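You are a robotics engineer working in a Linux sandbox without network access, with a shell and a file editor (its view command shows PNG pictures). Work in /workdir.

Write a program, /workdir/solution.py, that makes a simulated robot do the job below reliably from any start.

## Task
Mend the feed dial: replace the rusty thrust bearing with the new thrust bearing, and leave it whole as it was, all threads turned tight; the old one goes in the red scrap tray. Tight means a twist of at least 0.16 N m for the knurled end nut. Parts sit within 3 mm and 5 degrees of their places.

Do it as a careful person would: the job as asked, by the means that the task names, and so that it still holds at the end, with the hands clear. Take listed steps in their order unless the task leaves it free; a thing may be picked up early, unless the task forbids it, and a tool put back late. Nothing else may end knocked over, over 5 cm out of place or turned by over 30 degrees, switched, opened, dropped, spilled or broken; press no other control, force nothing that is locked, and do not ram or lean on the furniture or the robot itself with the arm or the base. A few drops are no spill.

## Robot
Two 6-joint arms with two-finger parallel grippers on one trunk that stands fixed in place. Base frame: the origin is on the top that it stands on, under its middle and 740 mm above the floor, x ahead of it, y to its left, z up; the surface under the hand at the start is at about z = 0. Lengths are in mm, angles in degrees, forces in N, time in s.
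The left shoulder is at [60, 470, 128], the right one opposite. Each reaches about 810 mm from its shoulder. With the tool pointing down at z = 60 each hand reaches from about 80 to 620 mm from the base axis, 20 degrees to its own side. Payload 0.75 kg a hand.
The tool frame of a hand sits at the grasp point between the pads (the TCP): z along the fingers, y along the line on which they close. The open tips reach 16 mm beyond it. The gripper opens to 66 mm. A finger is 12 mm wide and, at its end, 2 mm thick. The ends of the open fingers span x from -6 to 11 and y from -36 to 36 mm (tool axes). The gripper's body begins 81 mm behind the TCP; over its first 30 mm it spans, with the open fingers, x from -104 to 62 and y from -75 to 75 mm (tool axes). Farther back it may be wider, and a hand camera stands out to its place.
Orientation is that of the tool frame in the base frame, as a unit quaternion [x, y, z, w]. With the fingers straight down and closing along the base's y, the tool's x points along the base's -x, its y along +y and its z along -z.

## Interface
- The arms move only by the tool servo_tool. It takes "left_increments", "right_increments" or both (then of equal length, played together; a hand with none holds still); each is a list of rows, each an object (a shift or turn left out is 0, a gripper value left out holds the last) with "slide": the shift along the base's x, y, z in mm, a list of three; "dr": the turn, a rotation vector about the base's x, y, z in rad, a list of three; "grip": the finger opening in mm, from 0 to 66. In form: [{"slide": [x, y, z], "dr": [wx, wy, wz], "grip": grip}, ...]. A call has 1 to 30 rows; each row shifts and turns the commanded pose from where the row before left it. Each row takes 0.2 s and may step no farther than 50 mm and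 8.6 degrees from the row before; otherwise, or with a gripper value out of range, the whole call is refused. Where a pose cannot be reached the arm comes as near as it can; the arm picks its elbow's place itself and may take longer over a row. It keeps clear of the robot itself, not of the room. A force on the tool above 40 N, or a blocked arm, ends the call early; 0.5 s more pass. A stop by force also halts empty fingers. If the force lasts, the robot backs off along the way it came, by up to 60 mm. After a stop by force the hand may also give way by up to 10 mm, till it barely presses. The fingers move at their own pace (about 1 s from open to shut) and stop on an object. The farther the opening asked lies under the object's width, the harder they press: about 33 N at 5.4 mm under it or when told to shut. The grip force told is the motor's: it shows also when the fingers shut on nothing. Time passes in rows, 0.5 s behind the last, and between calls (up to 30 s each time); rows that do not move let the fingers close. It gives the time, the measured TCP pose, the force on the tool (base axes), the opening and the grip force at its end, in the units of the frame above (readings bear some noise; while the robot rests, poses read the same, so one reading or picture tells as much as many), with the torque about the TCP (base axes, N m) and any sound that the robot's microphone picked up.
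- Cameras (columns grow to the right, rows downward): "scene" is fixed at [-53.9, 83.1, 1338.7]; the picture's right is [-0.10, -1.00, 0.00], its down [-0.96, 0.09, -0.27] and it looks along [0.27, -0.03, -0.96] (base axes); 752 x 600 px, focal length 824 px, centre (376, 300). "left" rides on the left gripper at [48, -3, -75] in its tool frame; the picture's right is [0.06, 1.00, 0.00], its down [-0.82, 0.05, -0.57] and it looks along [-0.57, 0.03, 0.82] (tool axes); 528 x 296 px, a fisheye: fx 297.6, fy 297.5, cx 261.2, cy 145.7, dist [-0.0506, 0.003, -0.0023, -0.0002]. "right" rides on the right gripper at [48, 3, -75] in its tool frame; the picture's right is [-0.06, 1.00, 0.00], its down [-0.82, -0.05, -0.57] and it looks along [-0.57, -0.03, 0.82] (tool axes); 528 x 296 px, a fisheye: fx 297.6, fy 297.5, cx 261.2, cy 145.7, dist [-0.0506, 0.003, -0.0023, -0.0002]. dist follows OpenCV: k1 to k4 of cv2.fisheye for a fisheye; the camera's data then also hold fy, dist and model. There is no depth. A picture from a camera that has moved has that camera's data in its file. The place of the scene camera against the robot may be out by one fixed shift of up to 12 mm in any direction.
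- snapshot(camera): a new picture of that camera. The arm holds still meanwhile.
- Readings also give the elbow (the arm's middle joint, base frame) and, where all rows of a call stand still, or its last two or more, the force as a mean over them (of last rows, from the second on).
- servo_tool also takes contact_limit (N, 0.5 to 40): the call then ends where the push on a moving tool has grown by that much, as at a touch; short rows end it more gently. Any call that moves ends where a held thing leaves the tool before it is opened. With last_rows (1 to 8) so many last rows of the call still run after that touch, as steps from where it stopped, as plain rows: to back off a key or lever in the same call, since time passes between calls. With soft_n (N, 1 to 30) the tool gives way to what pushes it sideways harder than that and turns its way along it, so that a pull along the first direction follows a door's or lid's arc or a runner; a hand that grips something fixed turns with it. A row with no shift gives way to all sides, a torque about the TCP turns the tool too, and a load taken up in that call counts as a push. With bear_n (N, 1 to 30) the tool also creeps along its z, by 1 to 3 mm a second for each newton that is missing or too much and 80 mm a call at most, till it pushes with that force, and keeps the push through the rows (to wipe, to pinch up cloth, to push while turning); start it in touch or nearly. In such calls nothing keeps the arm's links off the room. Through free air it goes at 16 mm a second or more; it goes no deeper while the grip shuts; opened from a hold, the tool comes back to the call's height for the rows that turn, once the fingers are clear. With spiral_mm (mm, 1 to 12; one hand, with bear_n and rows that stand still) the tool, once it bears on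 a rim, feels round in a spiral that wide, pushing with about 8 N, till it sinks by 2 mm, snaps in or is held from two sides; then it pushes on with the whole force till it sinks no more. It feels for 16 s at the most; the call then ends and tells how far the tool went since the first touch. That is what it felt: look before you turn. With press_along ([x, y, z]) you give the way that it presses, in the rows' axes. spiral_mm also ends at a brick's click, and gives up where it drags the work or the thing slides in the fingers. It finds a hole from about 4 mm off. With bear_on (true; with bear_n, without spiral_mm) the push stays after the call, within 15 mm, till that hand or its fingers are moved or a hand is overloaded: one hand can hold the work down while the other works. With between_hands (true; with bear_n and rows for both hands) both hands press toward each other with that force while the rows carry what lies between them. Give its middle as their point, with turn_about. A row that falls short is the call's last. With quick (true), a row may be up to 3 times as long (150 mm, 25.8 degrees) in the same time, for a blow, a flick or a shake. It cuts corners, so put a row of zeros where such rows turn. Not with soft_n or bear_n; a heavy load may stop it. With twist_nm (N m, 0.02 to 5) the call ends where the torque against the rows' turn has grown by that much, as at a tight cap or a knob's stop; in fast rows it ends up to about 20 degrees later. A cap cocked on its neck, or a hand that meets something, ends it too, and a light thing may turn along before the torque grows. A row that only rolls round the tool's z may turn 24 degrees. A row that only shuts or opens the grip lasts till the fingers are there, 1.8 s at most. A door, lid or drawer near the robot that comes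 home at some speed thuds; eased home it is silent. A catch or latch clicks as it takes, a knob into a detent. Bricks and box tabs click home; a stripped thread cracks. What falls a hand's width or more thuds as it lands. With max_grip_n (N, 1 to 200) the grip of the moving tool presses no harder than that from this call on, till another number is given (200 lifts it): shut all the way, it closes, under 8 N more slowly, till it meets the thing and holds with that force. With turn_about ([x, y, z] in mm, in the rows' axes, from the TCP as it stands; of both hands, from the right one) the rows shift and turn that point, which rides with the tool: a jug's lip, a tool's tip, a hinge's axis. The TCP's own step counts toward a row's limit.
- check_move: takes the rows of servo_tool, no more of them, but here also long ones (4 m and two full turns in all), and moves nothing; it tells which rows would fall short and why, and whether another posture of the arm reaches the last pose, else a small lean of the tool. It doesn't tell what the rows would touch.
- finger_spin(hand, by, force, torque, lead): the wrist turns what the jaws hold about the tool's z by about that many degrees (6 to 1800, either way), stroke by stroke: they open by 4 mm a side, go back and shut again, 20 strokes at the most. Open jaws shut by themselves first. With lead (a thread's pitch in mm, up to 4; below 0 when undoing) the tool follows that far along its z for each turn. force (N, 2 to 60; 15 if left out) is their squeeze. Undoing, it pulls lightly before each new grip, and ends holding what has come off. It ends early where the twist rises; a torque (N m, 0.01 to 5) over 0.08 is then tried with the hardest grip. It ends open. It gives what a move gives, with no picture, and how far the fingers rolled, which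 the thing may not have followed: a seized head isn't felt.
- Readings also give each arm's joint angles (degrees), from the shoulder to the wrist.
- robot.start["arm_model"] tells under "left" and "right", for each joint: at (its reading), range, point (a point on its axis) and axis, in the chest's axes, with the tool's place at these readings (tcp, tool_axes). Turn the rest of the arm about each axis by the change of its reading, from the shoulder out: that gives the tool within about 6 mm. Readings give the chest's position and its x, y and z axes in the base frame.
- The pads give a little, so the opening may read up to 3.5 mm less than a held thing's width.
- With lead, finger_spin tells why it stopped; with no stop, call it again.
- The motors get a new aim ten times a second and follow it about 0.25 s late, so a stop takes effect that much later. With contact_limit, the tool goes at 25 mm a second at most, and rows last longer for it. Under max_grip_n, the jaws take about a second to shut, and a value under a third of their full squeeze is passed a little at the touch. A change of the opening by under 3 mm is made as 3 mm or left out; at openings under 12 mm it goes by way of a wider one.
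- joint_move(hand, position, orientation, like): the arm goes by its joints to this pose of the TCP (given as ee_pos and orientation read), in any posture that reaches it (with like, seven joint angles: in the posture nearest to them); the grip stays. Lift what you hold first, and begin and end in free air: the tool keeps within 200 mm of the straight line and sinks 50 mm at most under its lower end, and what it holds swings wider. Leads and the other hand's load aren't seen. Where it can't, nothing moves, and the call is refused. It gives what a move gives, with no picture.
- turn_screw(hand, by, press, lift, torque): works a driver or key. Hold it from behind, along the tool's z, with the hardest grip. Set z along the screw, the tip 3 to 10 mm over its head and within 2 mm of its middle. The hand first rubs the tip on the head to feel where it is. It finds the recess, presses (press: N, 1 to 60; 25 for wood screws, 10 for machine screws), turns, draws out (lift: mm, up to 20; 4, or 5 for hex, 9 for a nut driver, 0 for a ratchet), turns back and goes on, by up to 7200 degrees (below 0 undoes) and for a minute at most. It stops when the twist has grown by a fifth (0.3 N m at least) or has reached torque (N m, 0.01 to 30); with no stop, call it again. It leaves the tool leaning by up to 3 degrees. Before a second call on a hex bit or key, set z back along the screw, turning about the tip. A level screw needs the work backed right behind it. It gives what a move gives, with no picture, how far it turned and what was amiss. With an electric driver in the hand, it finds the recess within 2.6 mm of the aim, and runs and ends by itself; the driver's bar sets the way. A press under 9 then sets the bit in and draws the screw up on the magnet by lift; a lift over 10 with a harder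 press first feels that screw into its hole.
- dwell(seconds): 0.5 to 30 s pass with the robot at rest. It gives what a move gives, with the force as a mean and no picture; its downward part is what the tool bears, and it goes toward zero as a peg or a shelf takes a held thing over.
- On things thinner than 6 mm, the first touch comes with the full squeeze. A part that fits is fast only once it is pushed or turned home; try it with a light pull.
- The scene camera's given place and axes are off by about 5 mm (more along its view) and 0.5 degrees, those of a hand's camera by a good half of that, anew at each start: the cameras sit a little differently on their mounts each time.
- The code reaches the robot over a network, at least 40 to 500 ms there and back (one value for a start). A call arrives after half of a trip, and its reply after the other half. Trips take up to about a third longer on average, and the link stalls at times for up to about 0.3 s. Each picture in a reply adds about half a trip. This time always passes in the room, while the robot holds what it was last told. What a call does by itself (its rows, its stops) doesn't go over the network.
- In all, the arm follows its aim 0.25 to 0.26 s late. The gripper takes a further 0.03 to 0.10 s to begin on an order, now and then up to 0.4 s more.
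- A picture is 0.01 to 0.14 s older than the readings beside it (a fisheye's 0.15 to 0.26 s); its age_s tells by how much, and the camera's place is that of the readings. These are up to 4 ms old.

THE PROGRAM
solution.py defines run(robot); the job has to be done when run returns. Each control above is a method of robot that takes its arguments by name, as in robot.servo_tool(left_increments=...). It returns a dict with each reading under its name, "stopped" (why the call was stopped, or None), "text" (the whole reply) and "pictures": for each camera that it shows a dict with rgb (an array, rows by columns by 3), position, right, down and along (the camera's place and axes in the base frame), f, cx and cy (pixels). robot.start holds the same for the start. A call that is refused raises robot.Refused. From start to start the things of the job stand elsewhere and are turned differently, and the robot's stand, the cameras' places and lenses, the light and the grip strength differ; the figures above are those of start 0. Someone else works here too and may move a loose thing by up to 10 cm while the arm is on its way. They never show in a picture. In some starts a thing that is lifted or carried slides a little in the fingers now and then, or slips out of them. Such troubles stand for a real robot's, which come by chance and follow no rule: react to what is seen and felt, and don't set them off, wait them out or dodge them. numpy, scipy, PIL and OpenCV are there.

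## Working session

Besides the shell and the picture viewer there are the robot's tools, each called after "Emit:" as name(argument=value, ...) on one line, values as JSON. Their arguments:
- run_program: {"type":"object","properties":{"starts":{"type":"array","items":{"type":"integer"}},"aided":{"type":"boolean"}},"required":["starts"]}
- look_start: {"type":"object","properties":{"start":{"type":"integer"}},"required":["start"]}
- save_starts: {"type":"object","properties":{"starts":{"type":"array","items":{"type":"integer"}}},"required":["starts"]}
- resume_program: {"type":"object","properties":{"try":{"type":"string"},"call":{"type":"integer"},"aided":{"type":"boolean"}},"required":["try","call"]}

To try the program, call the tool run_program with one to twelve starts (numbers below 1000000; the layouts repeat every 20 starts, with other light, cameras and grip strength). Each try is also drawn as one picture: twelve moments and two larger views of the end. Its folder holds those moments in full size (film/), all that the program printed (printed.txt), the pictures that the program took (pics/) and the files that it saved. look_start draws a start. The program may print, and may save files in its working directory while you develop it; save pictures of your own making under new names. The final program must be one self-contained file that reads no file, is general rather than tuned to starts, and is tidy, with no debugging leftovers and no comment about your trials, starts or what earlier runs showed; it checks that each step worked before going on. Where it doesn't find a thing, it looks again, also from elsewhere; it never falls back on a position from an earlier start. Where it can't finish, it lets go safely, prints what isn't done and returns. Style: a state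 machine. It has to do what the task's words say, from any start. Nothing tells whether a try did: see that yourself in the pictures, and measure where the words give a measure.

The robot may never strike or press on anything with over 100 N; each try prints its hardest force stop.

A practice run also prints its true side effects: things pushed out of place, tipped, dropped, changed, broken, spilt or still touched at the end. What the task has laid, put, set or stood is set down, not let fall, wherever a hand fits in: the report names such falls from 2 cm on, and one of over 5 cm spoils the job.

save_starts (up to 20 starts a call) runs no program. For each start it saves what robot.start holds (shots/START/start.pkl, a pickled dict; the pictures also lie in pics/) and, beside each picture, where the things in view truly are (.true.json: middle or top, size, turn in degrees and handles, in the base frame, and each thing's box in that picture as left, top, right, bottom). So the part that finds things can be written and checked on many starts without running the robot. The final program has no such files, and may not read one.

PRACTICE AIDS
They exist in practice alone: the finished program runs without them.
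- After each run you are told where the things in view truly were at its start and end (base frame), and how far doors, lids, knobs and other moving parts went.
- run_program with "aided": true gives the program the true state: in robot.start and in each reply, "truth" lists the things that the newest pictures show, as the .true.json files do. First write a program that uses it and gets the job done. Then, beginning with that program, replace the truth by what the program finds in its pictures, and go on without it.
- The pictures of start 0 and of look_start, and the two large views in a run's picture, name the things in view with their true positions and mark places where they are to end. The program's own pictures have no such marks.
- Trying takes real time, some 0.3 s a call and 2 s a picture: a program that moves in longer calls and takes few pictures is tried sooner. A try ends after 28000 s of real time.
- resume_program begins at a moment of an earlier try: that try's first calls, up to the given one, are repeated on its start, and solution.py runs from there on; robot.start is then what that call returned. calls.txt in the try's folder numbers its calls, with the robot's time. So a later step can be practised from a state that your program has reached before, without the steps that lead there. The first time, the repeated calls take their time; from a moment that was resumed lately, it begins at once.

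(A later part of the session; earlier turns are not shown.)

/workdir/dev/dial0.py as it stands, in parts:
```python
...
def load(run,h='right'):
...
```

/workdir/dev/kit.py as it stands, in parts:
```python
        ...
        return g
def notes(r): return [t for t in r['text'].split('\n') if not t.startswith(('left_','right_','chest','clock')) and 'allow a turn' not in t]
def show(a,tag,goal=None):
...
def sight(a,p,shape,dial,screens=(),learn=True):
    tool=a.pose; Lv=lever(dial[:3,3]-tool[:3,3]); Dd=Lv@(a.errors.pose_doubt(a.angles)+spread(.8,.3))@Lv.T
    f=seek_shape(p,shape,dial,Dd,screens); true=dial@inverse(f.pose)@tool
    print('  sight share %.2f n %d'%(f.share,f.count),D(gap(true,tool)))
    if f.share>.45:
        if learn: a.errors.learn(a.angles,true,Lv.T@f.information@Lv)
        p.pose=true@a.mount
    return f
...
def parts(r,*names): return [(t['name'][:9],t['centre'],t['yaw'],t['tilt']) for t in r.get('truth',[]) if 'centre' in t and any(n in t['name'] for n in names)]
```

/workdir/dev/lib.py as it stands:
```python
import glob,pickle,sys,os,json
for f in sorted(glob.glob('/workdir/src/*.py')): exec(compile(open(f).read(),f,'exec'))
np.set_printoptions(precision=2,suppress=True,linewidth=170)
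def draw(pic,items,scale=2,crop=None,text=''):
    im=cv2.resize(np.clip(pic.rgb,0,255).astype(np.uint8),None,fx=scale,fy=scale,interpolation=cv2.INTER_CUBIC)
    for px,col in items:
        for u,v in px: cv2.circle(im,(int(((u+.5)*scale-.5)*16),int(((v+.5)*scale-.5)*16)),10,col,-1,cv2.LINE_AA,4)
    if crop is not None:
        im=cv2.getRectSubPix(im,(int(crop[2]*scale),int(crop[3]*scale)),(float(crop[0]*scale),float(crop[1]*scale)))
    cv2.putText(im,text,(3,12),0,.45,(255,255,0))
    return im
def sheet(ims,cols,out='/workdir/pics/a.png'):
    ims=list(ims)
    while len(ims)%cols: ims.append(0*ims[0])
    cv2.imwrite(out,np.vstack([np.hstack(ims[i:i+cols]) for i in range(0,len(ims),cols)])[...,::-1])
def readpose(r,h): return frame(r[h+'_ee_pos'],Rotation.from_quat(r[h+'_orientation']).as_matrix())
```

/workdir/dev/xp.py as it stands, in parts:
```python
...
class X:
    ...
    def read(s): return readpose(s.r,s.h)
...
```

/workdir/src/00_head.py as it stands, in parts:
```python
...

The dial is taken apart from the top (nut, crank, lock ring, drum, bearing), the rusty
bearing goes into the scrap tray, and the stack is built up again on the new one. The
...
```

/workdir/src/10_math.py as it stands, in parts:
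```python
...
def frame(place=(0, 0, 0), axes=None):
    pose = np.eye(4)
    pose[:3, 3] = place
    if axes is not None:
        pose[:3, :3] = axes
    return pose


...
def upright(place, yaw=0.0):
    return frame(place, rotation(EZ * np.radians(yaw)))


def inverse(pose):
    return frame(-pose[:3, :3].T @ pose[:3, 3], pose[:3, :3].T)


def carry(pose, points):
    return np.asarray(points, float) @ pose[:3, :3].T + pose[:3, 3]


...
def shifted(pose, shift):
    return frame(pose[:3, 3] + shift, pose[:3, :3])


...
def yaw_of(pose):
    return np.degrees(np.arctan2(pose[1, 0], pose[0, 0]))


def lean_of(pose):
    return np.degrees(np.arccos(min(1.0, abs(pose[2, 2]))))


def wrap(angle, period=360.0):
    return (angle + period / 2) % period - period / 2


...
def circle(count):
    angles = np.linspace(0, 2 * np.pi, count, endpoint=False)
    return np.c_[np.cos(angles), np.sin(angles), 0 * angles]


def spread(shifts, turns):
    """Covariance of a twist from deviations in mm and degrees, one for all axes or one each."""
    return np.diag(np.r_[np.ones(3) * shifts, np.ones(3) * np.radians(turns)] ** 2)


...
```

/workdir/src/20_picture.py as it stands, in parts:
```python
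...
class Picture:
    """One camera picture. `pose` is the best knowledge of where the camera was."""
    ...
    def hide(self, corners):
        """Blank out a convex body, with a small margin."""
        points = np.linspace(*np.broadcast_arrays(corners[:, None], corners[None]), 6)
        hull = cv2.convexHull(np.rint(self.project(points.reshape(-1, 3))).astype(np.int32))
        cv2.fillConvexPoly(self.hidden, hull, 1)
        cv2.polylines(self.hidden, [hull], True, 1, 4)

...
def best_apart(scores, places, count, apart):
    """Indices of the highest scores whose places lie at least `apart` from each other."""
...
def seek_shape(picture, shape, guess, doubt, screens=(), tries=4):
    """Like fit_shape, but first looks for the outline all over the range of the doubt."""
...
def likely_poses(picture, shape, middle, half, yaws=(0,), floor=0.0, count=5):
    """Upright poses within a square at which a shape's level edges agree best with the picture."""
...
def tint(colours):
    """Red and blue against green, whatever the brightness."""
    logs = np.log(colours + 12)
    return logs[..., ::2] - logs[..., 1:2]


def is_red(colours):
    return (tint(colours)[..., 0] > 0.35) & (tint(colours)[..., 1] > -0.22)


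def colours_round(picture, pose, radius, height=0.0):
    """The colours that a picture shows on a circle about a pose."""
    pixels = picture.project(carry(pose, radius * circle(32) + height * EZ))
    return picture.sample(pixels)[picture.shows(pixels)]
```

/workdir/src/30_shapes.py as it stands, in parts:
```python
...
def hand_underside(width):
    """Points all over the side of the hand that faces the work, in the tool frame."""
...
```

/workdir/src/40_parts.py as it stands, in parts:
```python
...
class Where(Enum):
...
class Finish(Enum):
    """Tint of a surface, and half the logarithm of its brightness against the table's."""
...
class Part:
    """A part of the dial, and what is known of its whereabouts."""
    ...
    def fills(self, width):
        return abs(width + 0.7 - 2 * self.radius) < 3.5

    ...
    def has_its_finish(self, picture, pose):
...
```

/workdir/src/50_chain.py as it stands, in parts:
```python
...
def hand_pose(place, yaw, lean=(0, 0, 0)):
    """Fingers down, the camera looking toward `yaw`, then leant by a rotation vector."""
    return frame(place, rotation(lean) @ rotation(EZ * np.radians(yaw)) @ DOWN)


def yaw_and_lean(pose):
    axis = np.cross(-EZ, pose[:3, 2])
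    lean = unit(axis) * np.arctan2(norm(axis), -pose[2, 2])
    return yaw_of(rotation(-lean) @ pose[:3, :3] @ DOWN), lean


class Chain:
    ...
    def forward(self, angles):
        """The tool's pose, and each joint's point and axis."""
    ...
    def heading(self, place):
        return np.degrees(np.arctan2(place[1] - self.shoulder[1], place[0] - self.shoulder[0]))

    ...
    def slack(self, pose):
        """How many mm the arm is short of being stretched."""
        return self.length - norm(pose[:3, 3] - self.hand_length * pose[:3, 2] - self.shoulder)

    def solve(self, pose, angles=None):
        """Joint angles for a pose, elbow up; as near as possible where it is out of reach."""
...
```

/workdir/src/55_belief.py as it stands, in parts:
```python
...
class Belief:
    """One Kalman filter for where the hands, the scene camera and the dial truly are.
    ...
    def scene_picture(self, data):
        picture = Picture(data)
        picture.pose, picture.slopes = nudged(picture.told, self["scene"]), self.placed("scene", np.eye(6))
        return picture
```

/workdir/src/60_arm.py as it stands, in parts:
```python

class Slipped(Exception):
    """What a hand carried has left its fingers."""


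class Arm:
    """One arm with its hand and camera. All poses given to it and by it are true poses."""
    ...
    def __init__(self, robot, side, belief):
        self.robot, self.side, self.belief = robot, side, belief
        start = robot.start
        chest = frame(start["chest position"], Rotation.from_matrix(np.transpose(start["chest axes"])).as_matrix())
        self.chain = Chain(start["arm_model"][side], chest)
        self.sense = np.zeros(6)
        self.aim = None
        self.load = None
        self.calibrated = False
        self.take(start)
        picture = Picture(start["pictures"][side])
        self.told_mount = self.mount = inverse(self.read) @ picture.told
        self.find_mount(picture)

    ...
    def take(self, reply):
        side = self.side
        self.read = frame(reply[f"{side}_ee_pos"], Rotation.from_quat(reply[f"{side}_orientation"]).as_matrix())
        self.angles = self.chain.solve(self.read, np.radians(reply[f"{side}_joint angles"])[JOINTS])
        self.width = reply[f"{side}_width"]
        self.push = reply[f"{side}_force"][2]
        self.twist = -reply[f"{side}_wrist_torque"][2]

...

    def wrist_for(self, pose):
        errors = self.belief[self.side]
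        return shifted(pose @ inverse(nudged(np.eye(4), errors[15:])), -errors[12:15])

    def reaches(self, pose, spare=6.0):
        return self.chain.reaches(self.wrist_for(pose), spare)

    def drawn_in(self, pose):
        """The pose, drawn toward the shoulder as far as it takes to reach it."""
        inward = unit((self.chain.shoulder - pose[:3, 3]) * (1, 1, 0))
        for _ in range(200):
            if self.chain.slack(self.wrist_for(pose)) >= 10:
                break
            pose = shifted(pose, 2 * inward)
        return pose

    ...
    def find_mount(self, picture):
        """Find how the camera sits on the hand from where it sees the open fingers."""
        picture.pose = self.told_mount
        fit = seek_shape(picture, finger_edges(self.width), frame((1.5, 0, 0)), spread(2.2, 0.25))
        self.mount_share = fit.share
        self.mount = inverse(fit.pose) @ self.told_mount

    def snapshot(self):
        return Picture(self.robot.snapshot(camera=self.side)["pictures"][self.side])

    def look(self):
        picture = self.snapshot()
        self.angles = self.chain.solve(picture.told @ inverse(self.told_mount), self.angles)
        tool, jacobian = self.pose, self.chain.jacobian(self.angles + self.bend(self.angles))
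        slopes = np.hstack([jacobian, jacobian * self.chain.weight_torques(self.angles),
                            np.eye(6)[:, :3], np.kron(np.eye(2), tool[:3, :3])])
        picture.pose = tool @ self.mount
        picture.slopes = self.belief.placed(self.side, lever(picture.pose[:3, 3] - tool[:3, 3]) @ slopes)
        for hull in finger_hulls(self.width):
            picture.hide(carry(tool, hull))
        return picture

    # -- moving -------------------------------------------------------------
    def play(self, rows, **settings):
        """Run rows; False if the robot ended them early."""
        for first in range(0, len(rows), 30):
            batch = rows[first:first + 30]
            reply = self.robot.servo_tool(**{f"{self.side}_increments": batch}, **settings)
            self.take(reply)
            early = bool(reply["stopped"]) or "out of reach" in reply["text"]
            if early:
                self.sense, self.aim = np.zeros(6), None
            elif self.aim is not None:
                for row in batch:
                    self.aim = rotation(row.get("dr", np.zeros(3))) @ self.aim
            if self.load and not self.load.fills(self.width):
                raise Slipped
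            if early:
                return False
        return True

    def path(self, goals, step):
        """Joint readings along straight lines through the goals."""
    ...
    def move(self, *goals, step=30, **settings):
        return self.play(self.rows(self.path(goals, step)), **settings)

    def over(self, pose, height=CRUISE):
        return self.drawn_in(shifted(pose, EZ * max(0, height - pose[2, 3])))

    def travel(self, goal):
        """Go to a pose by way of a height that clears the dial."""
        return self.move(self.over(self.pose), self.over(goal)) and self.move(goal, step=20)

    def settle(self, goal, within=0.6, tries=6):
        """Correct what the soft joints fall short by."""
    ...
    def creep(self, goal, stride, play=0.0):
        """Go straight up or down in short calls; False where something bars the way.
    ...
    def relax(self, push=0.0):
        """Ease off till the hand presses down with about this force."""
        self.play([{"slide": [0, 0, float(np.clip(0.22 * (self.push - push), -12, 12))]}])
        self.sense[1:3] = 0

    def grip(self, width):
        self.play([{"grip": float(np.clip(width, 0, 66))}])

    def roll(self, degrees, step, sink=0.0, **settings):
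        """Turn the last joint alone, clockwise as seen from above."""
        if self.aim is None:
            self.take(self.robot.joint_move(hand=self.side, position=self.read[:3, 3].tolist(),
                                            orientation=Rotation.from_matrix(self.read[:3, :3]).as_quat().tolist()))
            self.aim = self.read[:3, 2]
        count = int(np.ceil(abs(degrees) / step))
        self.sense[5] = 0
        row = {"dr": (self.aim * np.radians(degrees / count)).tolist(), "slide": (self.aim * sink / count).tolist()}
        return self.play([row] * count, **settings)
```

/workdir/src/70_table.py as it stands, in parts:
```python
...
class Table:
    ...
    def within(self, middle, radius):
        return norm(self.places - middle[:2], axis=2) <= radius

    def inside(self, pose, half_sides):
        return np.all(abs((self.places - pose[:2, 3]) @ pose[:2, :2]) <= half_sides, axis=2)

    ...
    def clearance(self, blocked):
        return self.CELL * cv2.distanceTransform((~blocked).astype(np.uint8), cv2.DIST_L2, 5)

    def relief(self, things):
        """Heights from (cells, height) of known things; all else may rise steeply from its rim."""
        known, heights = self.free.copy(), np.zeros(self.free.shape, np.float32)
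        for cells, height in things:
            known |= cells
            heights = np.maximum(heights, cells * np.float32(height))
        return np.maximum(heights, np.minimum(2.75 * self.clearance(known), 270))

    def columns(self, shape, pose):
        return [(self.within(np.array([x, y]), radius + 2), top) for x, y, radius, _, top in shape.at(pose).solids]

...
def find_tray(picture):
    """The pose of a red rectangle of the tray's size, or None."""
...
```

View /workdir/pics/a.png

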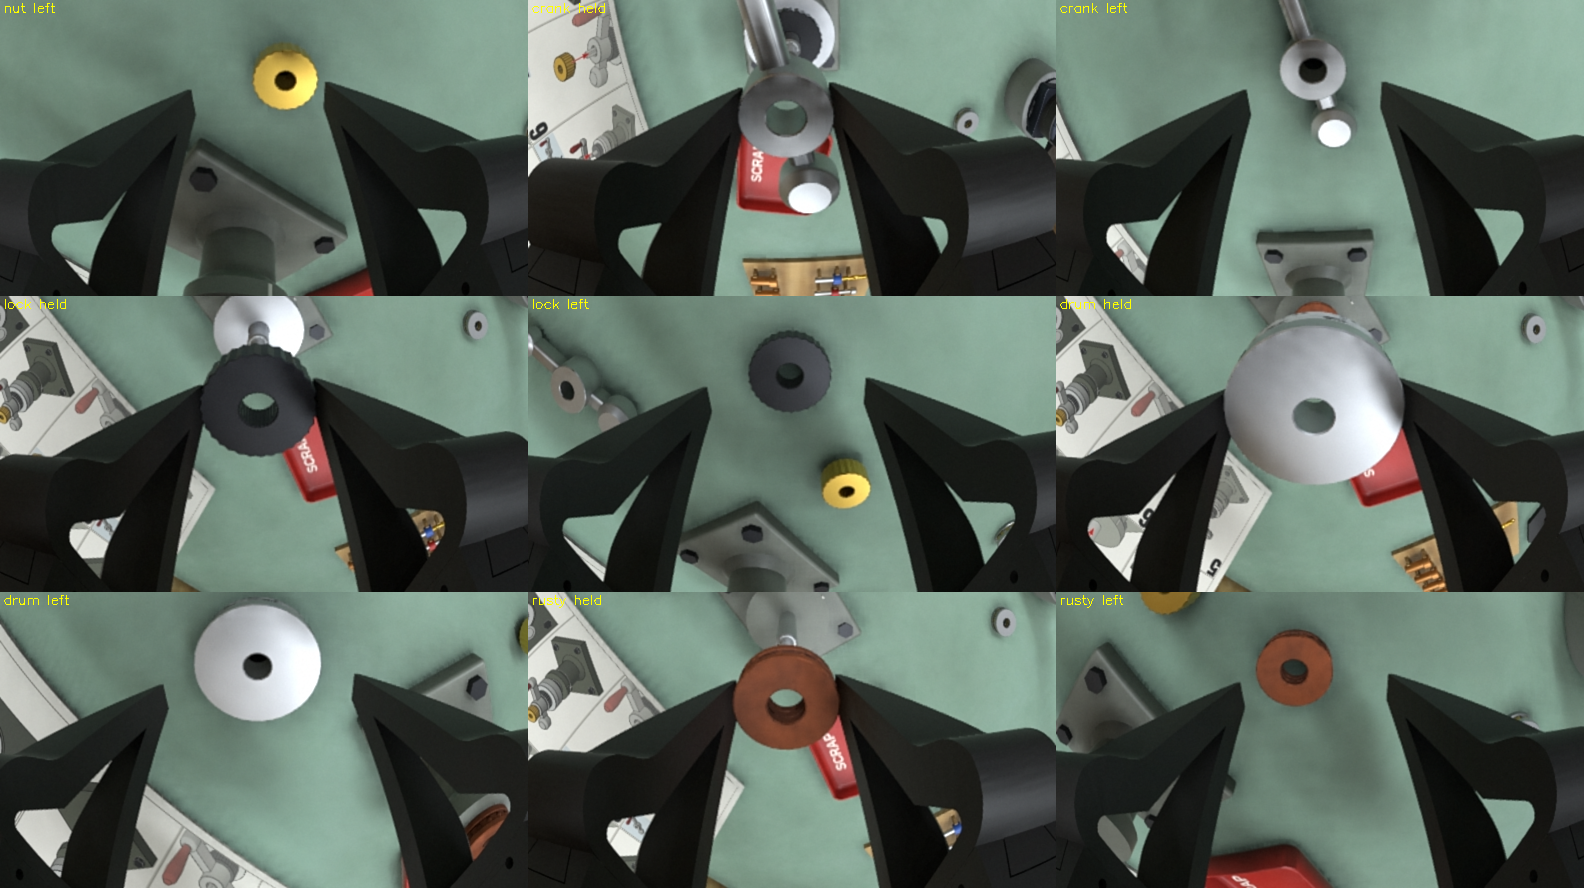

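```bash
cd /workdir; python3 - <<'E'
import sys; sys.path.insert(0,'/workdir/dev')
from kit import *
ims=[]
for s in (0,1,3,5,8,9,10,13,15,17):
    o=pickle.load(open(f'runs/011_start{s}/log.pkl','rb')); r=o['views'][0][2]; B=Belief(); p=B.scene_picture(r['pictures']['scene'])
    T=Table(); T.add(p); t=find_tray(p)
    print(s,None if t is None else (t[:2,3],yaw_of(t)),[x['centre'] for v in o['views'] for x in v[2]['truth'] if 'tray' in x['name'] and 'centre' in x][:1], [ None if (x:=find_tray(Picture(v[2]['pictures'][v[1]]))) is None else x[:2,3] for v in o['views'][1:]])
    h=T.relief([]); ims.append(cv2.resize(cv2.applyColorMap(np.clip(h*.9+(h>0)*15,0,255).astype(np.uint8),cv2.COLORMAP_JET)[::-1,::-1].transpose(1,0,2)[...,::-1].copy(),None,fx=1.5,fy=1.5,interpolation=0))
sheet(ims,5)
E
```

```text
0 (array([412.85, 256.32]), np.float64(6.340191841125487)) [[402.0, 232.0, 13.0]] [array([401.2 , 227.75]), None, None, None]
1 (array([359.49, 225.18]), np.float64(83.2901611328125)) [[359.0, 223.0, 13.0]] [array([379.47, 210.96]), array([357.63, 194.25]), None, None]
3 (array([351.74, 156.88]), np.float64(70.34617614746094)) [[341.0, 164.0, 13.0]] [array([312.42, 171.39]), array([337.18, 181.81]), None, None]
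5 (array([319.86,  77.53]), np.float64(78.2317123413086)) [[324.0, 84.0, 13.0]] [None, array([326.83,  91.58]), None, array([326.22,  99.06])]
8 None [[303.0, 117.0, 13.0]] [array([318.73, 123.39]), array([309.84,  95.88]), None, None]
9 (array([152.49,  36.17]), np.float64(58.24052047729492)) [[149.0, 41.0, 13.0]] [None, array([143.  ,  31.82]), None, None]
10 (array([385.43, 206.26]), np.float64(97.59464359283447)) [[391.0, 215.0, 13.0]] [array([426.1 , 217.02]), array([394.4 , 216.25]), None, array([397.78, 168.3 ])]
13 (array([330.32, -35.18]), np.float64(15.255120277404785)) [[325.0, -39.0, 13.0]] [None, None, None, array([292.59, -40.35])]
15 (array([401.26, 185.38]), np.float64(67.93209838867188)) [[395.0, 181.0, 13.0]] [array([386.5 , 188.28]), array([405.22, 173.01]), None, None]
17 (array([446.46, 117.9 ]), np.float64(68.45902252197266)) [[442.0, 112.0, 13.0]] [None, array([423.21, 103.76]), None, array([412.59, 114.97])]
```

View /workdir/pics/a.png

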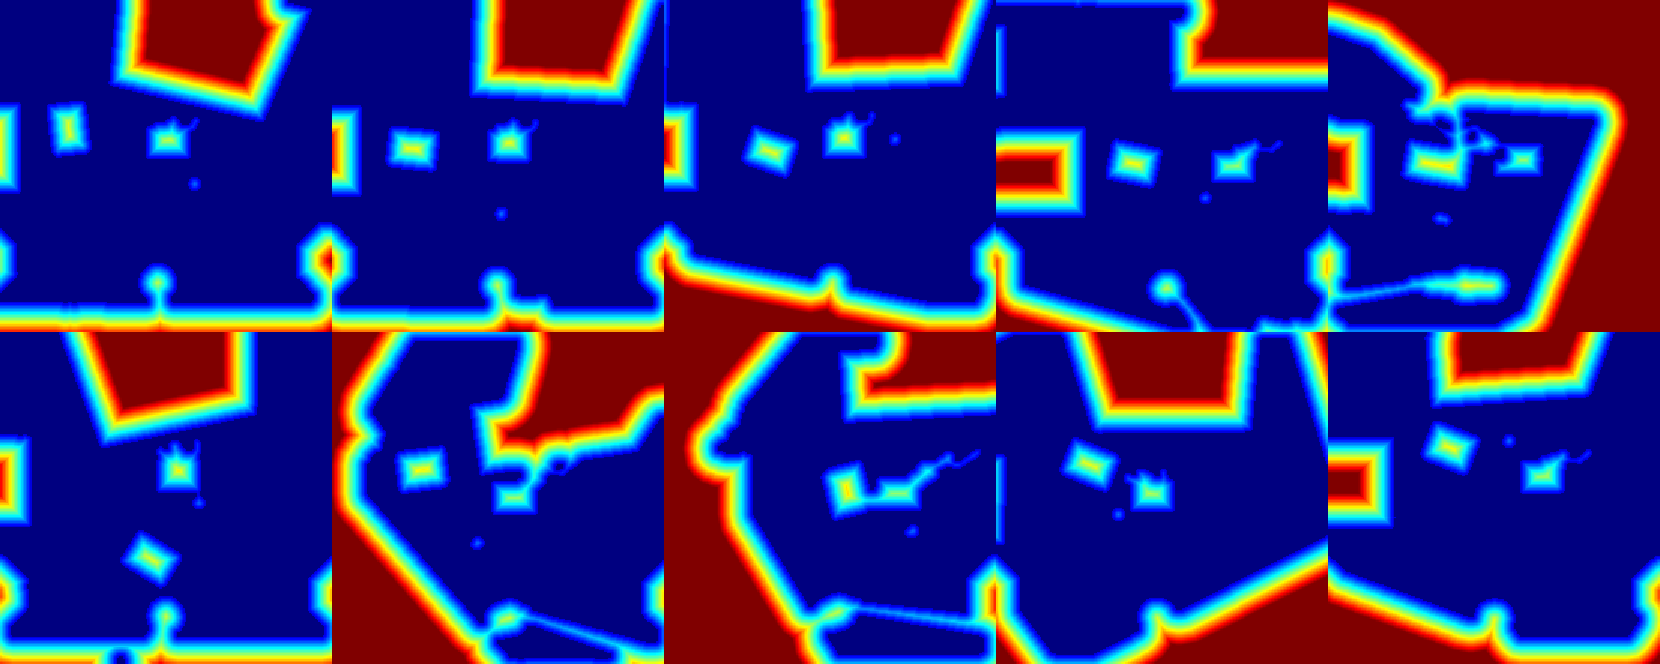

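```bash
cd /workdir; python3 - <<'E'
p='src/60_arm.py'; s=open(p).read()
s=s.replace('''class Slipped(Exception):
    """What a hand carried has left its fingers."""
''','''class Setback(Exception):
    """A step has not worked; the job goes on from what is known of the parts."""
''')
s=s.replace('''        self.calibrated = False
        self.take(start)''','''        self.calibrated = False
        self.outward = np.sign(self.chain.shoulder[1])
        self.take(start)''')
s=s.replace('''    def wrist_for(self, pose):''','''    def winding(self, pose):
        """How far the wrist is rolled from its middle at a pose, anticlockwise from above."""
        return wrap(yaw_and_lean(pose)[0] - self.chain.heading(pose[:3, 3]))

    def wrist_for(self, pose):''')
s=s.replace('''    def drawn_in(self, pose):''','''    def underside(self, pose, width):
        """Points under the hand and the forearm at a pose."""
        joints = self.chain.forward(self.chain.solve(self.wrist_for(pose)))[1]
        return np.vstack([carry(pose, hand_underside(width)), np.linspace(joints[2], joints[4], 40) - 40 * EZ])

    def drawn_in(self, pose):''')
s=s.replace('''        self.mount_share = fit.share
        self.mount = inverse(fit.pose) @ self.told_mount

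    def snapshot(self):
        return Picture(self.robot.snapshot(camera=self.side)["pictures"][self.side])

    def look(self):
        picture = self.snapshot()
''','''        self.mount_share = fit.share
        self.mount = inverse(fit.pose) @ self.told_mount

    def look(self):
        """A picture with the fingers and their load blanked out; the load is measured first."""
        picture = Picture(self.robot.snapshot(camera=self.side)["pictures"][self.side])
''')
s=s.replace('''            picture.hide(carry(tool, hull))
        return picture
''','''            picture.hide(carry(tool, hull))
        if self.load:
            self.measure_load(picture)
        return picture

    def measure_load(self, picture):
        part, tool = self.load, self.pose
        axes = np.kron(np.eye(2), tool[:3, :3])
        doubt = axes @ spread((2, 0.5, 2), (1, 4, 2)) @ axes.T
        fit = seek_shape(picture, part.shape, tool @ part.in_hand, doubt)
        if fit.share > 0.4:
            part.in_hand = inverse(tool) @ fit.pose
        for x, y, radius, foot, top in part.shape.solids:
            rim = (x, y, 0) + (radius + 1) * circle(10)
            picture.hide(carry(tool @ part.in_hand, np.vstack([rim + foot * EZ, rim + top * EZ])))
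''')
s=s.replace('''                raise Slipped
''','''                part, self.load = self.load, None
                part.where = Where.LOST
                raise Setback(f"the {part.name} has slipped out of the fingers")
''')
s=s.replace('''        return self.move(self.over(self.pose), self.over(goal)) and self.move(goal, step=20)
''','''        if not (self.move(self.over(self.pose), self.over(goal)) and self.move(self.drawn_in(goal), step=20)):
            raise Setback(f"the {self.side} arm was stopped on its way")

    def rest(self):
        place = np.array([230, 430 * self.outward, 320])
        if norm(self.pose[:3, 3] - place) > 50:
            self.travel(hand_pose(place, -40 * self.outward))
''')
s=s.replace('''    def roll(self, degrees''','''    def seize(self, part, pose):
        """Shut the fingers on a part that stands at a pose."""
        self.grip(0)
        if not part.fills(self.width):
            self.grip(part.opening)
            raise Setback(f"the fingers did not close on the {part.name}")
        part.in_hand = inverse(self.pose) @ pose
        part.in_hand[1, 3] = 0
        self.load, part.where = part, Where.HAND

    def release(self, where):
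        """Let the load go where it stands, and tell its pose."""
        part, self.load = self.load, None
        pose, part.where = self.pose @ part.in_hand, where
        if self.push > 8:
            self.relax(3)
        self.grip(min(part.opening, self.width + 11))
        return upright(pose[:3, 3], yaw_of(pose))

    def roll(self, degrees''')
open(p,'w').write(s)
E
cat > src/75_bench.py <<'E'


# ---------------------------------------------------------------------------
# The bench: finding the things on it, and choosing where the hands go
# ---------------------------------------------------------------------------
class Bench:
    GOOD = 0.5

    def __init__(self, robot):
        self.robot, self.belief, self.table = robot, Belief(), Table()
        self.arms = [Arm(robot, side, self.belief) for side in ("left", "right")]
        self.old = Part("rusty bearing", BEARING, Finish.RUST, 70, (2.5, 9.5))
        self.new = Part("new bearing", BEARING, Finish.STEEL, 70, (2.5, 9.5))
        self.drum = Part("drum", DRUM, Finish.STEEL, 82, (2.5, 14), keeps_yaw=True)
        self.ring = Part("lock ring", RING, Finish.BLACK, 104, (2.5, 9.5), keeps_yaw=True)
        self.crank = Part("crank", CRANK, Finish.STEEL, 116, (2.5, 11), keeps_yaw=True)
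        self.nut = Part("end nut", NUT, Finish.BRASS, 135, (0, 13))
        self.parts = [self.old, self.new, self.drum, self.ring, self.crank, self.nut]
        self.new.where = Where.LOST
        self.tray = None

    @property
    def stack(self):
        return [part for part in self.parts if part.where is Where.SPINDLE]

    def pose_of(self, part):
        return self.belief.dial @ part.on_dial if part.where is Where.SPINDLE else part.on_table

    # -- looking ------------------------------------------------------------
    def overviews(self):
        """Pictures of the whole table, from one place after another."""
        for arm in self.arms:
            arm.rest()
        yield self.belief.scene_picture(self.robot.snapshot(camera="scene")["pictures"]["scene"])
        for arm in sorted(self.arms, key=lambda arm: not arm.calibrated):
            for x, y, yaw in ((150, 190, 35), (170, 330, 10), (300, 300, 100), (150, 120, 0)):
                arm.travel(hand_pose((x, y * arm.outward, 320), -yaw * arm.outward))
                yield arm.look()
            arm.rest()

    def use(self, arm):
        """Clear the way for an arm, and make sure that its errors are known."""
        for other in self.arms:
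            if other is not arm:
                other.rest()
        if not arm.calibrated:
            self.calibrate(arm)
        return arm

    def dial_view(self, arm, turn, back=70):
        """A hand pose from which the dial is in view, some degrees off the arm's heading."""
        middle = self.belief.dial[:3, 3]
        yaw = arm.chain.heading(middle) + turn
        place = arm.drawn_in(hand_pose(carry(upright(middle, yaw), (-back, 0, arm.CRUISE + 5)), yaw))[:3, 3]
        facing = np.degrees(np.arctan2(middle[1] - place[1], middle[0] - place[0]))
        return arm.drawn_in(hand_pose(place, facing + np.clip(wrap(yaw - facing), -20, 20)))

    def calibrate(self, arm):
        seen = 0
        for turn, back in ((10, 85), (-55, 75), (80, 65), (-20, 110), (45, 110), (10, 50)):
            arm.travel(self.dial_view(arm, turn, back))
            seen += self.sight_dial(arm.look(), whole=True)
            if seen == 3:
                arm.calibrated = True
                return
        raise Setback(f"the {arm.side} camera does not make out the dial")

    def dial_shape(self):
        return sum((part.shape.at(part.on_dial) for part in self.stack if part.round), BASE)

    def screens(self, parts):
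        return [(part.shape, self.pose_of(part)) for part in parts]

    def sight_dial(self, picture, whole=False):
        """Learn from the dial in a hand's picture, and measure the crank if it is on."""
        shape = self.dial_shape() if whole else BASE
        screens = self.screens(part for part in self.stack if not (whole and part.round))
        sight = self.belief.sight(picture, shape, self.belief.dial, spread(0.02, 0.01), screens, on_dial=True)
        if sight.share < self.GOOD or sight.count < 40:
            return False
        self.belief.learn(sight)
        self.table.add(picture)
        if self.crank in self.stack:
            self.sight_on_dial(picture, self.crank)
        return True

    def sight_on_dial(self, picture, part, rise=1.0):
        """Measure the height and yaw of a part on the spindle."""
        dial = self.belief.dial
        screens = [(BASE, dial)] + self.screens(other for other in self.stack if other is not part)
        doubt = spread((0.4, 0.4, rise), (0.3, 0.3, 0.01 if part.round else 4))
        sight = self.belief.sight(picture, part.shape, dial @ part.on_dial, doubt, screens, on_dial=True)
        if sight.share < self.GOOD or sight.count < 25:
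            return False
        self.belief.learn(sight)
        seen = inverse(dial) @ sight.pose
        part.on_dial = upright(seen[2, 3] * EZ, yaw_of(seen))
        return True

    def sight_lying(self, picture, part, guess, off, turn):
        """The sight of a part that stands near a guess, or None."""
        doubt = spread((off, off, 0.2), (0.2, 0.2, 0.01 if part.round else turn))
        sight = self.belief.sight(picture, part.shape, guess, doubt)
        return sight if sight.share > self.GOOD and sight.count > 15 else None

    def sight_on_table(self, picture, part, off):
        sight = self.sight_lying(picture, part, part.on_table, off, 4)
        if sight:
            self.belief.learn(sight)
            part.on_table = upright((*sight.pose[:2, 3], part.on_table[2, 3]), yaw_of(sight.pose))
        return sight is not None

    # -- finding ------------------------------------------------------------
    def find_dial(self, picture):
        shape, doubt = self.dial_shape(), spread((4, 4, 0.01), (0.01, 0.01, 8))
        guesses = likely_poses(picture, shape, Table.MIDDLE, 330, range(-90, 90, 12))
        best = max((self.belief.sight(picture, shape, guess, doubt) for guess in guesses), key=lambda s: s.share)
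        if best.share < 0.62:
            return False
        self.belief["dial"][:] = (*best.pose[:2, 3], np.radians(yaw_of(best.pose)))
        sight = self.belief.sight(picture, shape, self.belief.dial, spread(0.02, 0.01), on_dial=True)
        self.belief.learn(sight)
        return self.find_crank(picture)

    def find_crank(self, picture):
        """Find which way the crank points on the spindle."""
        dial, crank = self.belief.dial, self.crank
        screens = self.screens(part for part in self.stack if part is not crank)
        best = max((self.belief.sight(picture, CRANK, dial @ upright(crank.seat[:3, 3], yaw),
                                      spread(0.4, (0.3, 0.3, 6)), screens, on_dial=True)
                    for yaw in range(0, 360, 12)), key=lambda sight: sight.share)
        crank.on_dial = upright(crank.seat[:3, 3], yaw_of(inverse(dial) @ best.pose))
        return best.share > 0.4

    def find_part(self, picture, part):
        """Look all over the table for a part whose place is not known."""
        taken = [self.belief.dial] + [other.on_table for other in self.parts if other.where is Where.TABLE]
        bare = self.table.bare(picture)
        sights = []
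        for guess in likely_poses(picture, part.shape, Table.MIDDLE, 380, (0,) if part.round else range(0, 360, 10), count=12):
            if min(norm(guess[:2, 3] - pose[:2, 3]) for pose in taken) < 20:
                continue
            around = self.table.within(guess[:3, 3], part.span + 30) & ~self.table.within(guess[:3, 3], part.span + 8)
            if (bare[0] & around).sum() < 0.4 * max((bare[1] & around).sum(), 10):
                continue
            sight = self.sight_lying(picture, part, guess, 3, 6)
            if sight and part.has_its_finish(picture, sight.pose):
                sights.append(sight)
        if sights:
            pose = max(sights, key=lambda sight: sight.share).pose
            part.on_table, part.where = upright((*pose[:2, 3], 0), yaw_of(pose)), Where.TABLE
        return bool(sights)

    # -- planning -----------------------------------------------------------
    def relief(self, target=None):
        """The heights on the table, leaving out what stands at the target itself."""
        table, dial = self.table, self.belief.dial
        standing = [(dial, BASE), (np.eye(4), table.POST)]
        standing += [(self.pose_of(part), part.shape) for part in self.parts if part.where in (Where.SPINDLE, Where.TABLE)]
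        things = [(table.inside(dial, (47, 62)), 18)]
        if self.tray is not None:
            whole = table.inside(self.tray, TRAY_SIDES / 2 + 4)
            things += [(whole, TRAY_FLOOR), (whole & ~table.inside(self.tray, TRAY_SIDES / 2 - 8), TRAY_RIM)]
        for pose, shape in standing:
            counts = target is None or norm(pose[:2, 3] - target[:2, 3]) > 10
            things += [(cells, height * counts) for cells, height in table.columns(shape, pose)]
        return table.relief(things)

    def awkwardness(self, arm, poses, width, target=None):
        """A cost for each of some hand poses; infinite where the arm does not reach it."""
        crowding = self.table.crowding(self.relief(target))
        return np.array([crowding(arm.underside(pose, width)) + abs(arm.winding(pose)) / 90 + 0.3 * lean_of(pose)
                         + max(0.0, 20 - arm.chain.slack(arm.wrist_for(pose))) / 3
                         if arm.reaches(pose) else np.inf for pose in poses])

    def parking_places(self, part, arm, taker):
        """Bare places where one arm can put a part down and the taker can fetch it."""
        places = self.table.places
        room = self.table.clearance(self.relief() > 0)
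        from_dial = norm(places - self.belief.dial[:2, 3], axis=2)
        reach = {each: norm(places - each.chain.shoulder[:2], axis=2) for each in self.arms}
        shared = np.maximum(*reach.values()) < 590
        usable = (room > part.span + 18) & (from_dial > 120 + part.span) & (reach[arm] > 300) & (places[..., 0] > 90)
        usable &= np.maximum(reach[arm], reach[taker]) < 570
        cost = from_dial + 0.5 * np.maximum(reach[arm], reach[taker]) - 3 * np.minimum(room, part.span + 50)
        cost += 150 * (shared & (arm is taker))
        places = places.reshape(-1, 2)
        return places[best_apart(np.where(usable, -cost, -np.inf).ravel(), places, 5, 30)]
E
cat > src/80_job.py <<'E'


# ---------------------------------------------------------------------------
# The job, as a state machine
# ---------------------------------------------------------------------------
class State(Enum):
    SURVEY = auto()
    CHOOSE = auto()
    SEARCH = auto()
    UNSCREW = auto()
    PULL_OFF = auto()
    PICK_UP = auto()
    PARK = auto()
    SCRAP = auto()
    PUT_ON = auto()
    TIGHTEN = auto()
    INSPECT = auto()
    RECOVER = auto()
    GIVE_UP = auto()
    DONE = auto()


class Job:
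    STROKE = 300.0
    TWIST = 0.22

    def __init__(self, robot):
        self.bench = Bench(robot)
        self.worker = self.arm = self.part = None
        self.tight = False
        self.visits = Counter()

    def run(self, state=State.SURVEY):
        while state is not State.DONE:
            try:
                state = self.enter(state)
            except (Setback, self.bench.robot.Refused) as trouble:
                print(f"{state.name}: {trouble}")
                state = {State.GIVE_UP: State.DONE, State.RECOVER: State.CHOOSE}.get(state, State.RECOVER)

    def enter(self, state):
        self.visits[state, self.part] += 1
        if self.visits[state, self.part] > (40 if state is State.CHOOSE else 8):
            state = State.GIVE_UP
        return getattr(self, state.name.lower())()

    # -- deciding -----------------------------------------------------------
    def survey(self):
        """Find the dial, choose the arm that works on it, and map the table."""
        bench = self.bench
        if not any(bench.find_dial(picture) for picture in bench.overviews()):
            raise Setback("the dial is not to be seen")
        top = bench.belief.dial @ bench.nut.seat @ bench.nut.grasp(0)
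        self.arm = bench.use(max(bench.arms, key=lambda arm: arm.chain.slack(top)))
        self.worker, bench.crank.seat = self.arm, upright(bench.crank.seat[:3, 3], yaw_of(bench.crank.on_dial))
        return State.SEARCH

    def search(self):
        """Look for whatever is missing, from one place after another."""
        bench = self.bench
        for count, picture in enumerate(bench.overviews()):
            bench.table.add(picture)
            if bench.tray is None:
                bench.tray = find_tray(picture)
            lost = [part for part in bench.parts if part.where is Where.LOST and not bench.find_part(picture, part)]
            if not lost and bench.tray is not None:
                return State.CHOOSE
        raise Setback("not found: " + ", ".join([part.name for part in lost] + ["tray"] * (bench.tray is None)))

    def choose(self):
        """The next step follows from where the parts are."""
        bench = self.bench
        if self.worker is None:
            return State.SURVEY
        if self.arm.load:
            self.part = self.arm.load
            if self.part is not self.due() or self.arm is not self.taker(self.part) or bench.tray is None:
                return State.PARK
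            return State.SCRAP if self.part is bench.old else State.PUT_ON
        if bench.tray is None or any(part.where is Where.LOST for part in bench.parts):
            return State.SEARCH
        if bench.old in bench.stack:
            self.part = bench.stack[-1]
            return State.UNSCREW if self.part is bench.nut else State.PULL_OFF
        self.part = self.due()
        if self.part:
            return State.PICK_UP
        return State.INSPECT if self.tight else State.TIGHTEN

    def due(self):
        """The part that is next to go to its final place, once the spindle is bare."""
        bench = self.bench
        if bench.old.where is not Where.TRAY:
            return None if bench.old in bench.stack else bench.old
        return next((part for part in bench.parts[1:] if part not in bench.stack), None)

    def taker(self, part):
        """The arm that can bring a part to its final place."""
        bench = self.bench
        if part is not bench.old or bench.tray is None:
            return self.worker
        pose = bench.tray @ part.grasp(0)
        return max(bench.arms, key=lambda arm: min(arm.chain.slack(pose), 15 + (arm is self.worker)))

    def cheapest(self, options, costs):
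        if not np.isfinite(costs).any():
            raise Setback(f"no way to handle the {self.part.name} is within reach")
        return options[int(np.argmin(costs))]

    def placing(self, places, yaws):
        """The pose for the load, among some places and yaws, that is the easiest to bring it to."""
        arm, part = self.arm, self.part
        poses = [upright(place, yaw) for place in places for yaw in yaws]
        hands = [pose @ inverse(part.in_hand) for pose in poses]
        costs = self.bench.awkwardness(arm, hands, part.opening, poses[0])
        return self.cheapest(poses, costs + np.arange(len(poses)) // len(yaws))

    # -- the nut --------------------------------------------------------------
    def approach(self, grasp):
        """Bring the open fingers round the top part of the stack."""
        bench, arm, part = self.bench, self.arm, self.part
        arm.travel(bench.dial_view(arm, arm.winding(bench.pose_of(part) @ grasp)))
        picture = arm.look()
        if not (bench.sight_dial(picture) and bench.sight_on_dial(picture, part, 2.0)):
            raise Setback(f"the {part.name} is not seen on the spindle")
        goal = bench.pose_of(part) @ grasp
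        above = shifted(goal, EZ * max(25, SPINDLE_TOP + 22 - goal[2, 3]))
        arm.grip(min(part.opening, 38) if part is bench.nut else part.opening)
        arm.travel(above)
        arm.settle(above, 1.2)
        if not arm.creep(goal, 15):
            raise Setback(f"the fingers do not get round the {part.name}")
        arm.settle(goal)

    def take_nut(self, winding):
        """Let go of the nut, wind the wrist back, measure the nut's height and grip it anew."""
        bench, arm, nut = self.bench, self.arm, self.bench.nut
        arm.grip(2 * nut.radius + 8)
        arm.roll(arm.winding(arm.pose) - winding, 24)
        bench.sight_on_dial(arm.look(), nut, 1.5)
        nut.on_dial = frame(nut.on_dial[:3, 3])
        arm.settle(bench.pose_of(nut) @ nut.grasp(arm.yaw - yaw_of(bench.belief.dial)), 0.9)
        arm.grip(0)
        if not nut.fills(arm.width):
            raise Setback("the fingers did not close on the nut")
        return nut.on_dial[2, 3] - nut.seat[2, 3]

    def unscrew(self):
        bench, nut = self.bench, self.bench.nut
        arm = self.arm = bench.use(self.worker)
        self.approach(nut.grasp(arm.chain.heading(bench.belief.dial[:3, 3]) - yaw_of(bench.belief.dial)))
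        lead = PITCH * self.STROKE / 360
        for stroke in range(24):
            rise = self.take_nut(-self.STROKE / 2)
            held = arm.pose
            arm.roll(-self.STROKE, 15, -lead)
            if rise + lead > THREAD_LENGTH - 0.5 or stroke % 4 == 3 and stroke > 8:
                held = arm.pose
                if arm.creep(shifted(held, 9 * EZ), 4):
                    arm.seize(nut, shifted(bench.pose_of(nut), arm.pose[:3, 3] - held[:3, 3] + lead * EZ))
                    return self.lift_off()
                arm.relax()
        raise Setback("the nut does not come off")

    def tighten(self):
        bench, nut = self.bench, self.bench.nut
        arm, self.part = bench.use(self.worker), nut
        if norm(arm.pose[:3, 3] - bench.pose_of(nut)[:3, 3]) > 30:
            self.approach(nut.grasp(arm.chain.heading(bench.belief.dial[:3, 3]) - yaw_of(bench.belief.dial)))
        for _ in range(20):
            rise = self.take_nut(self.STROKE / 2)
            if not arm.roll(self.STROKE, 15, PITCH * self.STROKE / 360, twist_nm=self.TWIST):
                self.tight = rise < 2
                arm.grip(2 * nut.radius + 8)
                arm.creep(shifted(arm.pose, 25 * EZ), 15)
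                return State.CHOOSE
        raise Setback("the nut does not get tight")

    # -- carrying the parts -----------------------------------------------------
    def lift_off(self):
        """Draw the load up the spindle till it is clear of it."""
        arm = self.arm
        foot = (arm.pose @ self.part.in_hand)[2, 3]
        if not arm.creep(shifted(arm.pose, EZ * (SPINDLE_TOP + 8 - foot)), 12, play=0.5):
            raise Setback(f"the {self.part.name} sticks on the spindle")
        return State.CHOOSE

    def pull_off(self):
        bench, part = self.bench, self.part
        arm = self.arm = bench.use(self.worker)
        pose, grasps = bench.pose_of(part), part.grasps()
        self.approach(self.cheapest(grasps, bench.awkwardness(arm, [pose @ grasp for grasp in grasps], part.opening, pose)))
        arm.seize(part, bench.pose_of(part))
        return self.lift_off()

    def pick_up(self):
        bench, part = self.bench, self.part
        taker = self.taker(part)
        options, costs = [], []
        for arm in bench.arms:
            grasps = part.grasps((0, 10, -10, 20, -20))
            cost = bench.awkwardness(arm, [part.on_table @ grasp for grasp in grasps], part.opening, part.on_table)
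            if part.keeps_yaw and arm is taker:
                seat = bench.belief.dial @ part.seat
                cost += bench.awkwardness(arm, [seat @ grasp for grasp in grasps], part.opening, seat)
            options += [(arm, grasp) for grasp in grasps]
            costs += list(cost + 15 * (arm is not taker))
        arm, grasp = self.cheapest(options, costs)
        self.arm = bench.use(arm)
        arm.grip(part.opening)
        arm.travel(shifted(part.on_table @ grasp, 50 * EZ))
        for height, off in ((22, 6), (0, 2), (0, 1)):
            if not bench.sight_on_table(arm.look(), part, off):
                part.where = Where.LOST
                raise Setback(f"the {part.name} is not where it was")
            goal = shifted(part.on_table @ grasp, height * EZ)
            if not arm.creep(goal, 15):
                raise Setback(f"the fingers do not get round the {part.name}")
            arm.settle(goal, 1.0)
        arm.seize(part, part.on_table)
        bench.table.free |= bench.table.within(part.on_table[:3, 3], part.span + 8)
        arm.move(arm.drawn_in(shifted(arm.pose, 30 * EZ)), step=10)
        return State.CHOOSE

    def set_down(self, pose, where):
        """Lower the load to a pose, let it go, and see where it stands."""
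        bench, arm, part = self.bench, self.arm, self.part
        above = shifted(pose @ inverse(part.in_hand), 25 * EZ)
        arm.move(above, step=10)
        arm.settle(above, 2)
        arm.creep(pose @ inverse(part.in_hand), 8, play=2)
        if (arm.pose @ part.in_hand)[2, 3] > pose[2, 3] + 5:
            bench.table.free &= ~bench.table.within(pose[:3, 3], 40)
            raise Setback(f"something is in the way under the {part.name}")
        left = arm.release(where)
        part.on_table = upright((*left[:2, 3], pose[2, 3]), yaw_of(left))
        arm.move(arm.drawn_in(shifted(arm.pose, 45 * EZ)), step=10)
        if not bench.sight_on_table(arm.look(), part, 3):
            part.where = Where.LOST
            raise Setback(f"the {part.name} is not where it was put")
        return State.CHOOSE

    def park(self):
        bench, arm, part = self.bench, self.arm, self.part
        places = [(*place, 0) for place in bench.parking_places(part, arm, self.taker(part))]
        if not places:
            raise Setback(f"there is no room for the {part.name}")
        pose = self.placing(places, range(0, 360, 20))
        arm.travel(shifted(pose @ inverse(part.in_hand), 60 * EZ))
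        arm.look()
        return self.set_down(pose, Where.TABLE)

    def scrap(self):
        bench, arm, part = self.bench, self.arm, self.part
        pose = self.placing([(*bench.tray[:2, 3], TRAY_FLOOR)], range(0, 360, 15))
        arm.travel(shifted(pose @ inverse(part.in_hand), 60 * EZ))
        colours = colours_round(arm.look(), pose, 36)
        if len(colours) < 6 or not np.all(is_red(colours) | (tint(colours)[:, 0] > -0.03)):
            bench.tray = None
            raise Setback("the tray is not where it was")
        return self.set_down(pose, Where.TRAY)

    def put_on(self):
        bench, arm, part = self.bench, self.arm, self.part
        seat = bench.belief.dial @ part.seat
        yaw = yaw_of(self.placing([seat[:3, 3]], [yaw_of(seat)] if part.keeps_yaw else range(0, 360, 15)))

        def hand_at(level, aside=(0, 0, 0)):
            return upright(bench.belief.dial[:3, 3] + level * EZ + aside, yaw) @ inverse(part.in_hand)

        seen = 0
        for side in (45, -45):
            hand = hand_at(SPINDLE_TOP)
            arm.travel(arm.over(shifted(hand, side * hand[:3, 1])))
            seen += bench.sight_dial(arm.look())
        if not seen:
            raise Setback("the spindle is not seen")
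        arm.travel(hand_at(SPINDLE_TOP + 14))
        arm.settle(hand_at(SPINDLE_TOP + 10), 1.0)
        arm.look()
        arm.settle(hand_at(SPINDLE_TOP + 4), 0.4)
        level = seat[2, 3] + THREAD_LENGTH * (part is bench.nut)
        for stage, stride, play in ((137, 4, 0), (127, 4, 0.3), (level - 0.5, 10, 0.6)):
            if stage > level - 1:
                arm.creep(hand_at(stage), stride, play)
        foot = (arm.pose @ part.in_hand)[2, 3]
        if foot > level + 3:
            raise Setback(f"the {part.name} does not go down the spindle")
        part.on_dial = upright(level * EZ, yaw_of(inverse(bench.belief.dial) @ arm.release(Where.SPINDLE)))
        if part is bench.nut:
            return State.CHOOSE
        arm.creep(shifted(arm.pose, EZ * (SPINDLE_TOP + 22 - arm.pose[2, 3])), 25)
        if not bench.sight_on_dial(arm.look(), part, 2.0) or abs(part.on_dial[2, 3] - level) > 2.5:
            raise Setback(f"the {part.name} is not seen on its seat")
        return State.CHOOSE

    # -- ending ---------------------------------------------------------------
    def inspect(self):
        for arm in self.bench.arms:
            arm.rest()
        return State.DONE

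    def recover(self):
        """Rise clear of everything before the next try."""
        if self.arm:
            self.arm.creep(shifted(self.arm.pose, EZ * (SPINDLE_TOP + 30 - self.arm.pose[2, 3])), 20)
        return State.CHOOSE

    def give_up(self):
        print("Not done")
        return State.DONE


def run(robot):
    Job(robot).run()
E
cat > dev/harness.py <<'E'
"""dev only: tracing, pickling for resume"""
import sys,time; sys.path.insert(0,'/workdir/dev')
import lib
from lib import *
D=lambda g:np.r_[g[:3],np.degrees(g[3:])]
def notes(r): return [t for t in r['text'].split('\n') if t.strip() and not t.startswith(('left_','right_','chest','clock')) and 'allow a turn' not in t]
class Rec:
    def __init__(s,robot,n=0): s.r=robot; s.start=robot.start; s.Refused=robot.Refused; s.n=n; s.last=robot.start; s.truth=robot.start.get('truth',[]); s.out=open('trace.txt','w')
    def __getattr__(s,n):
        f=getattr(s.r,n)
        def g(**k):
            r=f(**k); s.n+=1; s.last=r
            if n=='snapshot': s.truth=r.get('truth',[])
            elif notes(r) or r['stopped']: T('   note',r['stopped'],[x[:160] for x in notes(r)])
            return r
        return g
R=None
def T(*a): print(f'#{R.n}',*a,file=R.out,flush=True)
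class P(pickle.Pickler):
    def persistent_id(s,o): return 'robot' if isinstance(o,Rec) else None
class U(pickle.Unpickler):
    def persistent_load(s,p): return R
def tr(name):
    key={'rusty bearing':'rusty','new bearing':'new thr','drum':'drum','lock ring':'lock ring','crank':'crank','end nut':'end nut'}[name]
    for t in R.truth:
        if key in t['name'] and 'centre' in t: return (t['centre'],t['yaw'],t['tilt'])
def wrapm(cls,name,after):
    f=getattr(cls,name)
    def g(self,*a,**k):
        r=f(self,*a,**k); after(self,r,*a,**k); return r
    setattr(cls,name,g)
def hook():
    SH={id(v):k for k,v in vars(lib).items() if isinstance(v,Shape)}
    def learn(b,r,s): T('   learn share %.2f n %d'%(s.share,s.count),'innov',D(s.doubt@s.weight))
    wrapm(Belief,'learn',learn)
    def sight(b,s,pic,shape,guess,*a,**k):
        if s.share<.55 and pic.dist is not None and 'find_' not in sys._getframe(2).f_code.co_qualname+sys._getframe(3).f_code.co_qualname: T('   POOR',SH.get(id(shape),'whole'),'%.2f n %d'%(s.share,s.count),D(s.doubt@s.weight))
    wrapm(Belief,'sight',sight)
    def ml(a,r,p):
        q=a.pose@a.load.in_hand; T('   load',a.load.name,'in hand',a.load.in_hand[:3,3],'tilt',np.degrees(a.load.in_hand[:2,2]),'at',q[:3,3],'yaw %.1f'%yaw_of(q),'true',tr(a.load.name))
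    wrapm(Arm,'measure_load',ml)
    def play(a,r,rows,**k):
        s=np.sum([x.get('slide',[0,0,0]) for x in rows],0); d=np.degrees(np.sum([x.get('dr',[0,0,0]) for x in rows],0)); L=R.last
        T(' ',a.side[0],sys._getframe(2).f_code.co_name,sys._getframe(3).f_code.co_name,len(rows),s.round(1),'rz %.0f'%d[2],'->',a.pose[:3,3].round(1),'yaw %.0f lean %.1f'%(a.yaw,lean_of(a.pose)),'F',L[a.side+'_force'],'tw %.2f w %.1f'%(a.twist,a.width),k or '')
    wrapm(Arm,'play',play)
    wrapm(Bench,'sight_on_dial',lambda b,r,p,part,*a:T('   on dial',part.name,r,'z %.1f yaw %.1f'%(part.on_dial[2,3],yaw_of(part.on_dial)),tr(part.name)))
    wrapm(Bench,'sight_on_table',lambda b,r,p,part,*a:T('   on table',part.name,r,part.on_table[:3,3],'%.1f'%yaw_of(part.on_table),tr(part.name)))
    wrapm(Bench,'find_part',lambda b,r,p,part,*a:T('   find',part.name,r,part.on_table[:3,3] if r else '',tr(part.name)))
    wrapm(Bench,'calibrate',lambda b,r,a:T('   calibrated',a.side,'dial',b.belief['dial'],'mount %.2f'%getattr(a,'mount_share',-1),tr('end nut')))
    enter=Job.enter
    def e(job,state):
        if state is not State.CHOOSE:
            T('====',state.name,job.part and job.part.name,'t',R.last['clock'])
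            with open(f'job_{R.n:04d}.pkl','wb') as f: P(f).dump((job,state))
            if job.stop and job.stop(job,state): return State.DONE
        try: return enter(job,state)
        except Exception as x: T('!!!!',repr(x)); raise
    Job.enter=e; Job.stop=None
for c in list(vars(lib).values()):
    if isinstance(c,type) and c.__module__=='builtins' and c.__name__ in vars(lib): c.__module__='lib'
def go(robot,run=None,call=0,stop=None):
    global R
    R=Rec(robot,call); hook(); Job.stop=staticmethod(stop) if stop else None
    if run is None: job,state=Job(R),State.SURVEY
    else:
        job,state=U(open(f'/workdir/runs/{run}/job_{call:04d}.pkl','rb')).load()
    t=time.process_time(); job.run(state); print('calls',R.n,'clock',R.last['clock'],'cpu %.0f'%(time.process_time()-t))
    return job
E
cat > solution.py <<'E'
import sys; sys.path.insert(0,'/workdir/dev')
import harness
def run(robot):
    harness.go(robot)
E
python3 - <<'E'
import sys; sys.path.insert(0,'/workdir/dev')
from harness import *
class F: 
    Refused=RuntimeError
    start=pickle.load(open('/workdir/shots/4/start.pkl','rb'))
j=Job(F())
for p in j.bench.parts: print(p.name,p.radius,p.height,p.span,p.round,p.opening)
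print(Job.__module__)
E
```

```text
rusty bearing 16.95 12 16.55 True 49.9
new bearing 16.95 12 16.55 True 49.9
drum 27.75 22 27.35 True 66.0
lock ring 18.6 12 18.200000000000003 True 53.2
crank 14.8 18.9 58.7 False 45.6
end nut 13.7 18 13.2 True 43.4
lib
```

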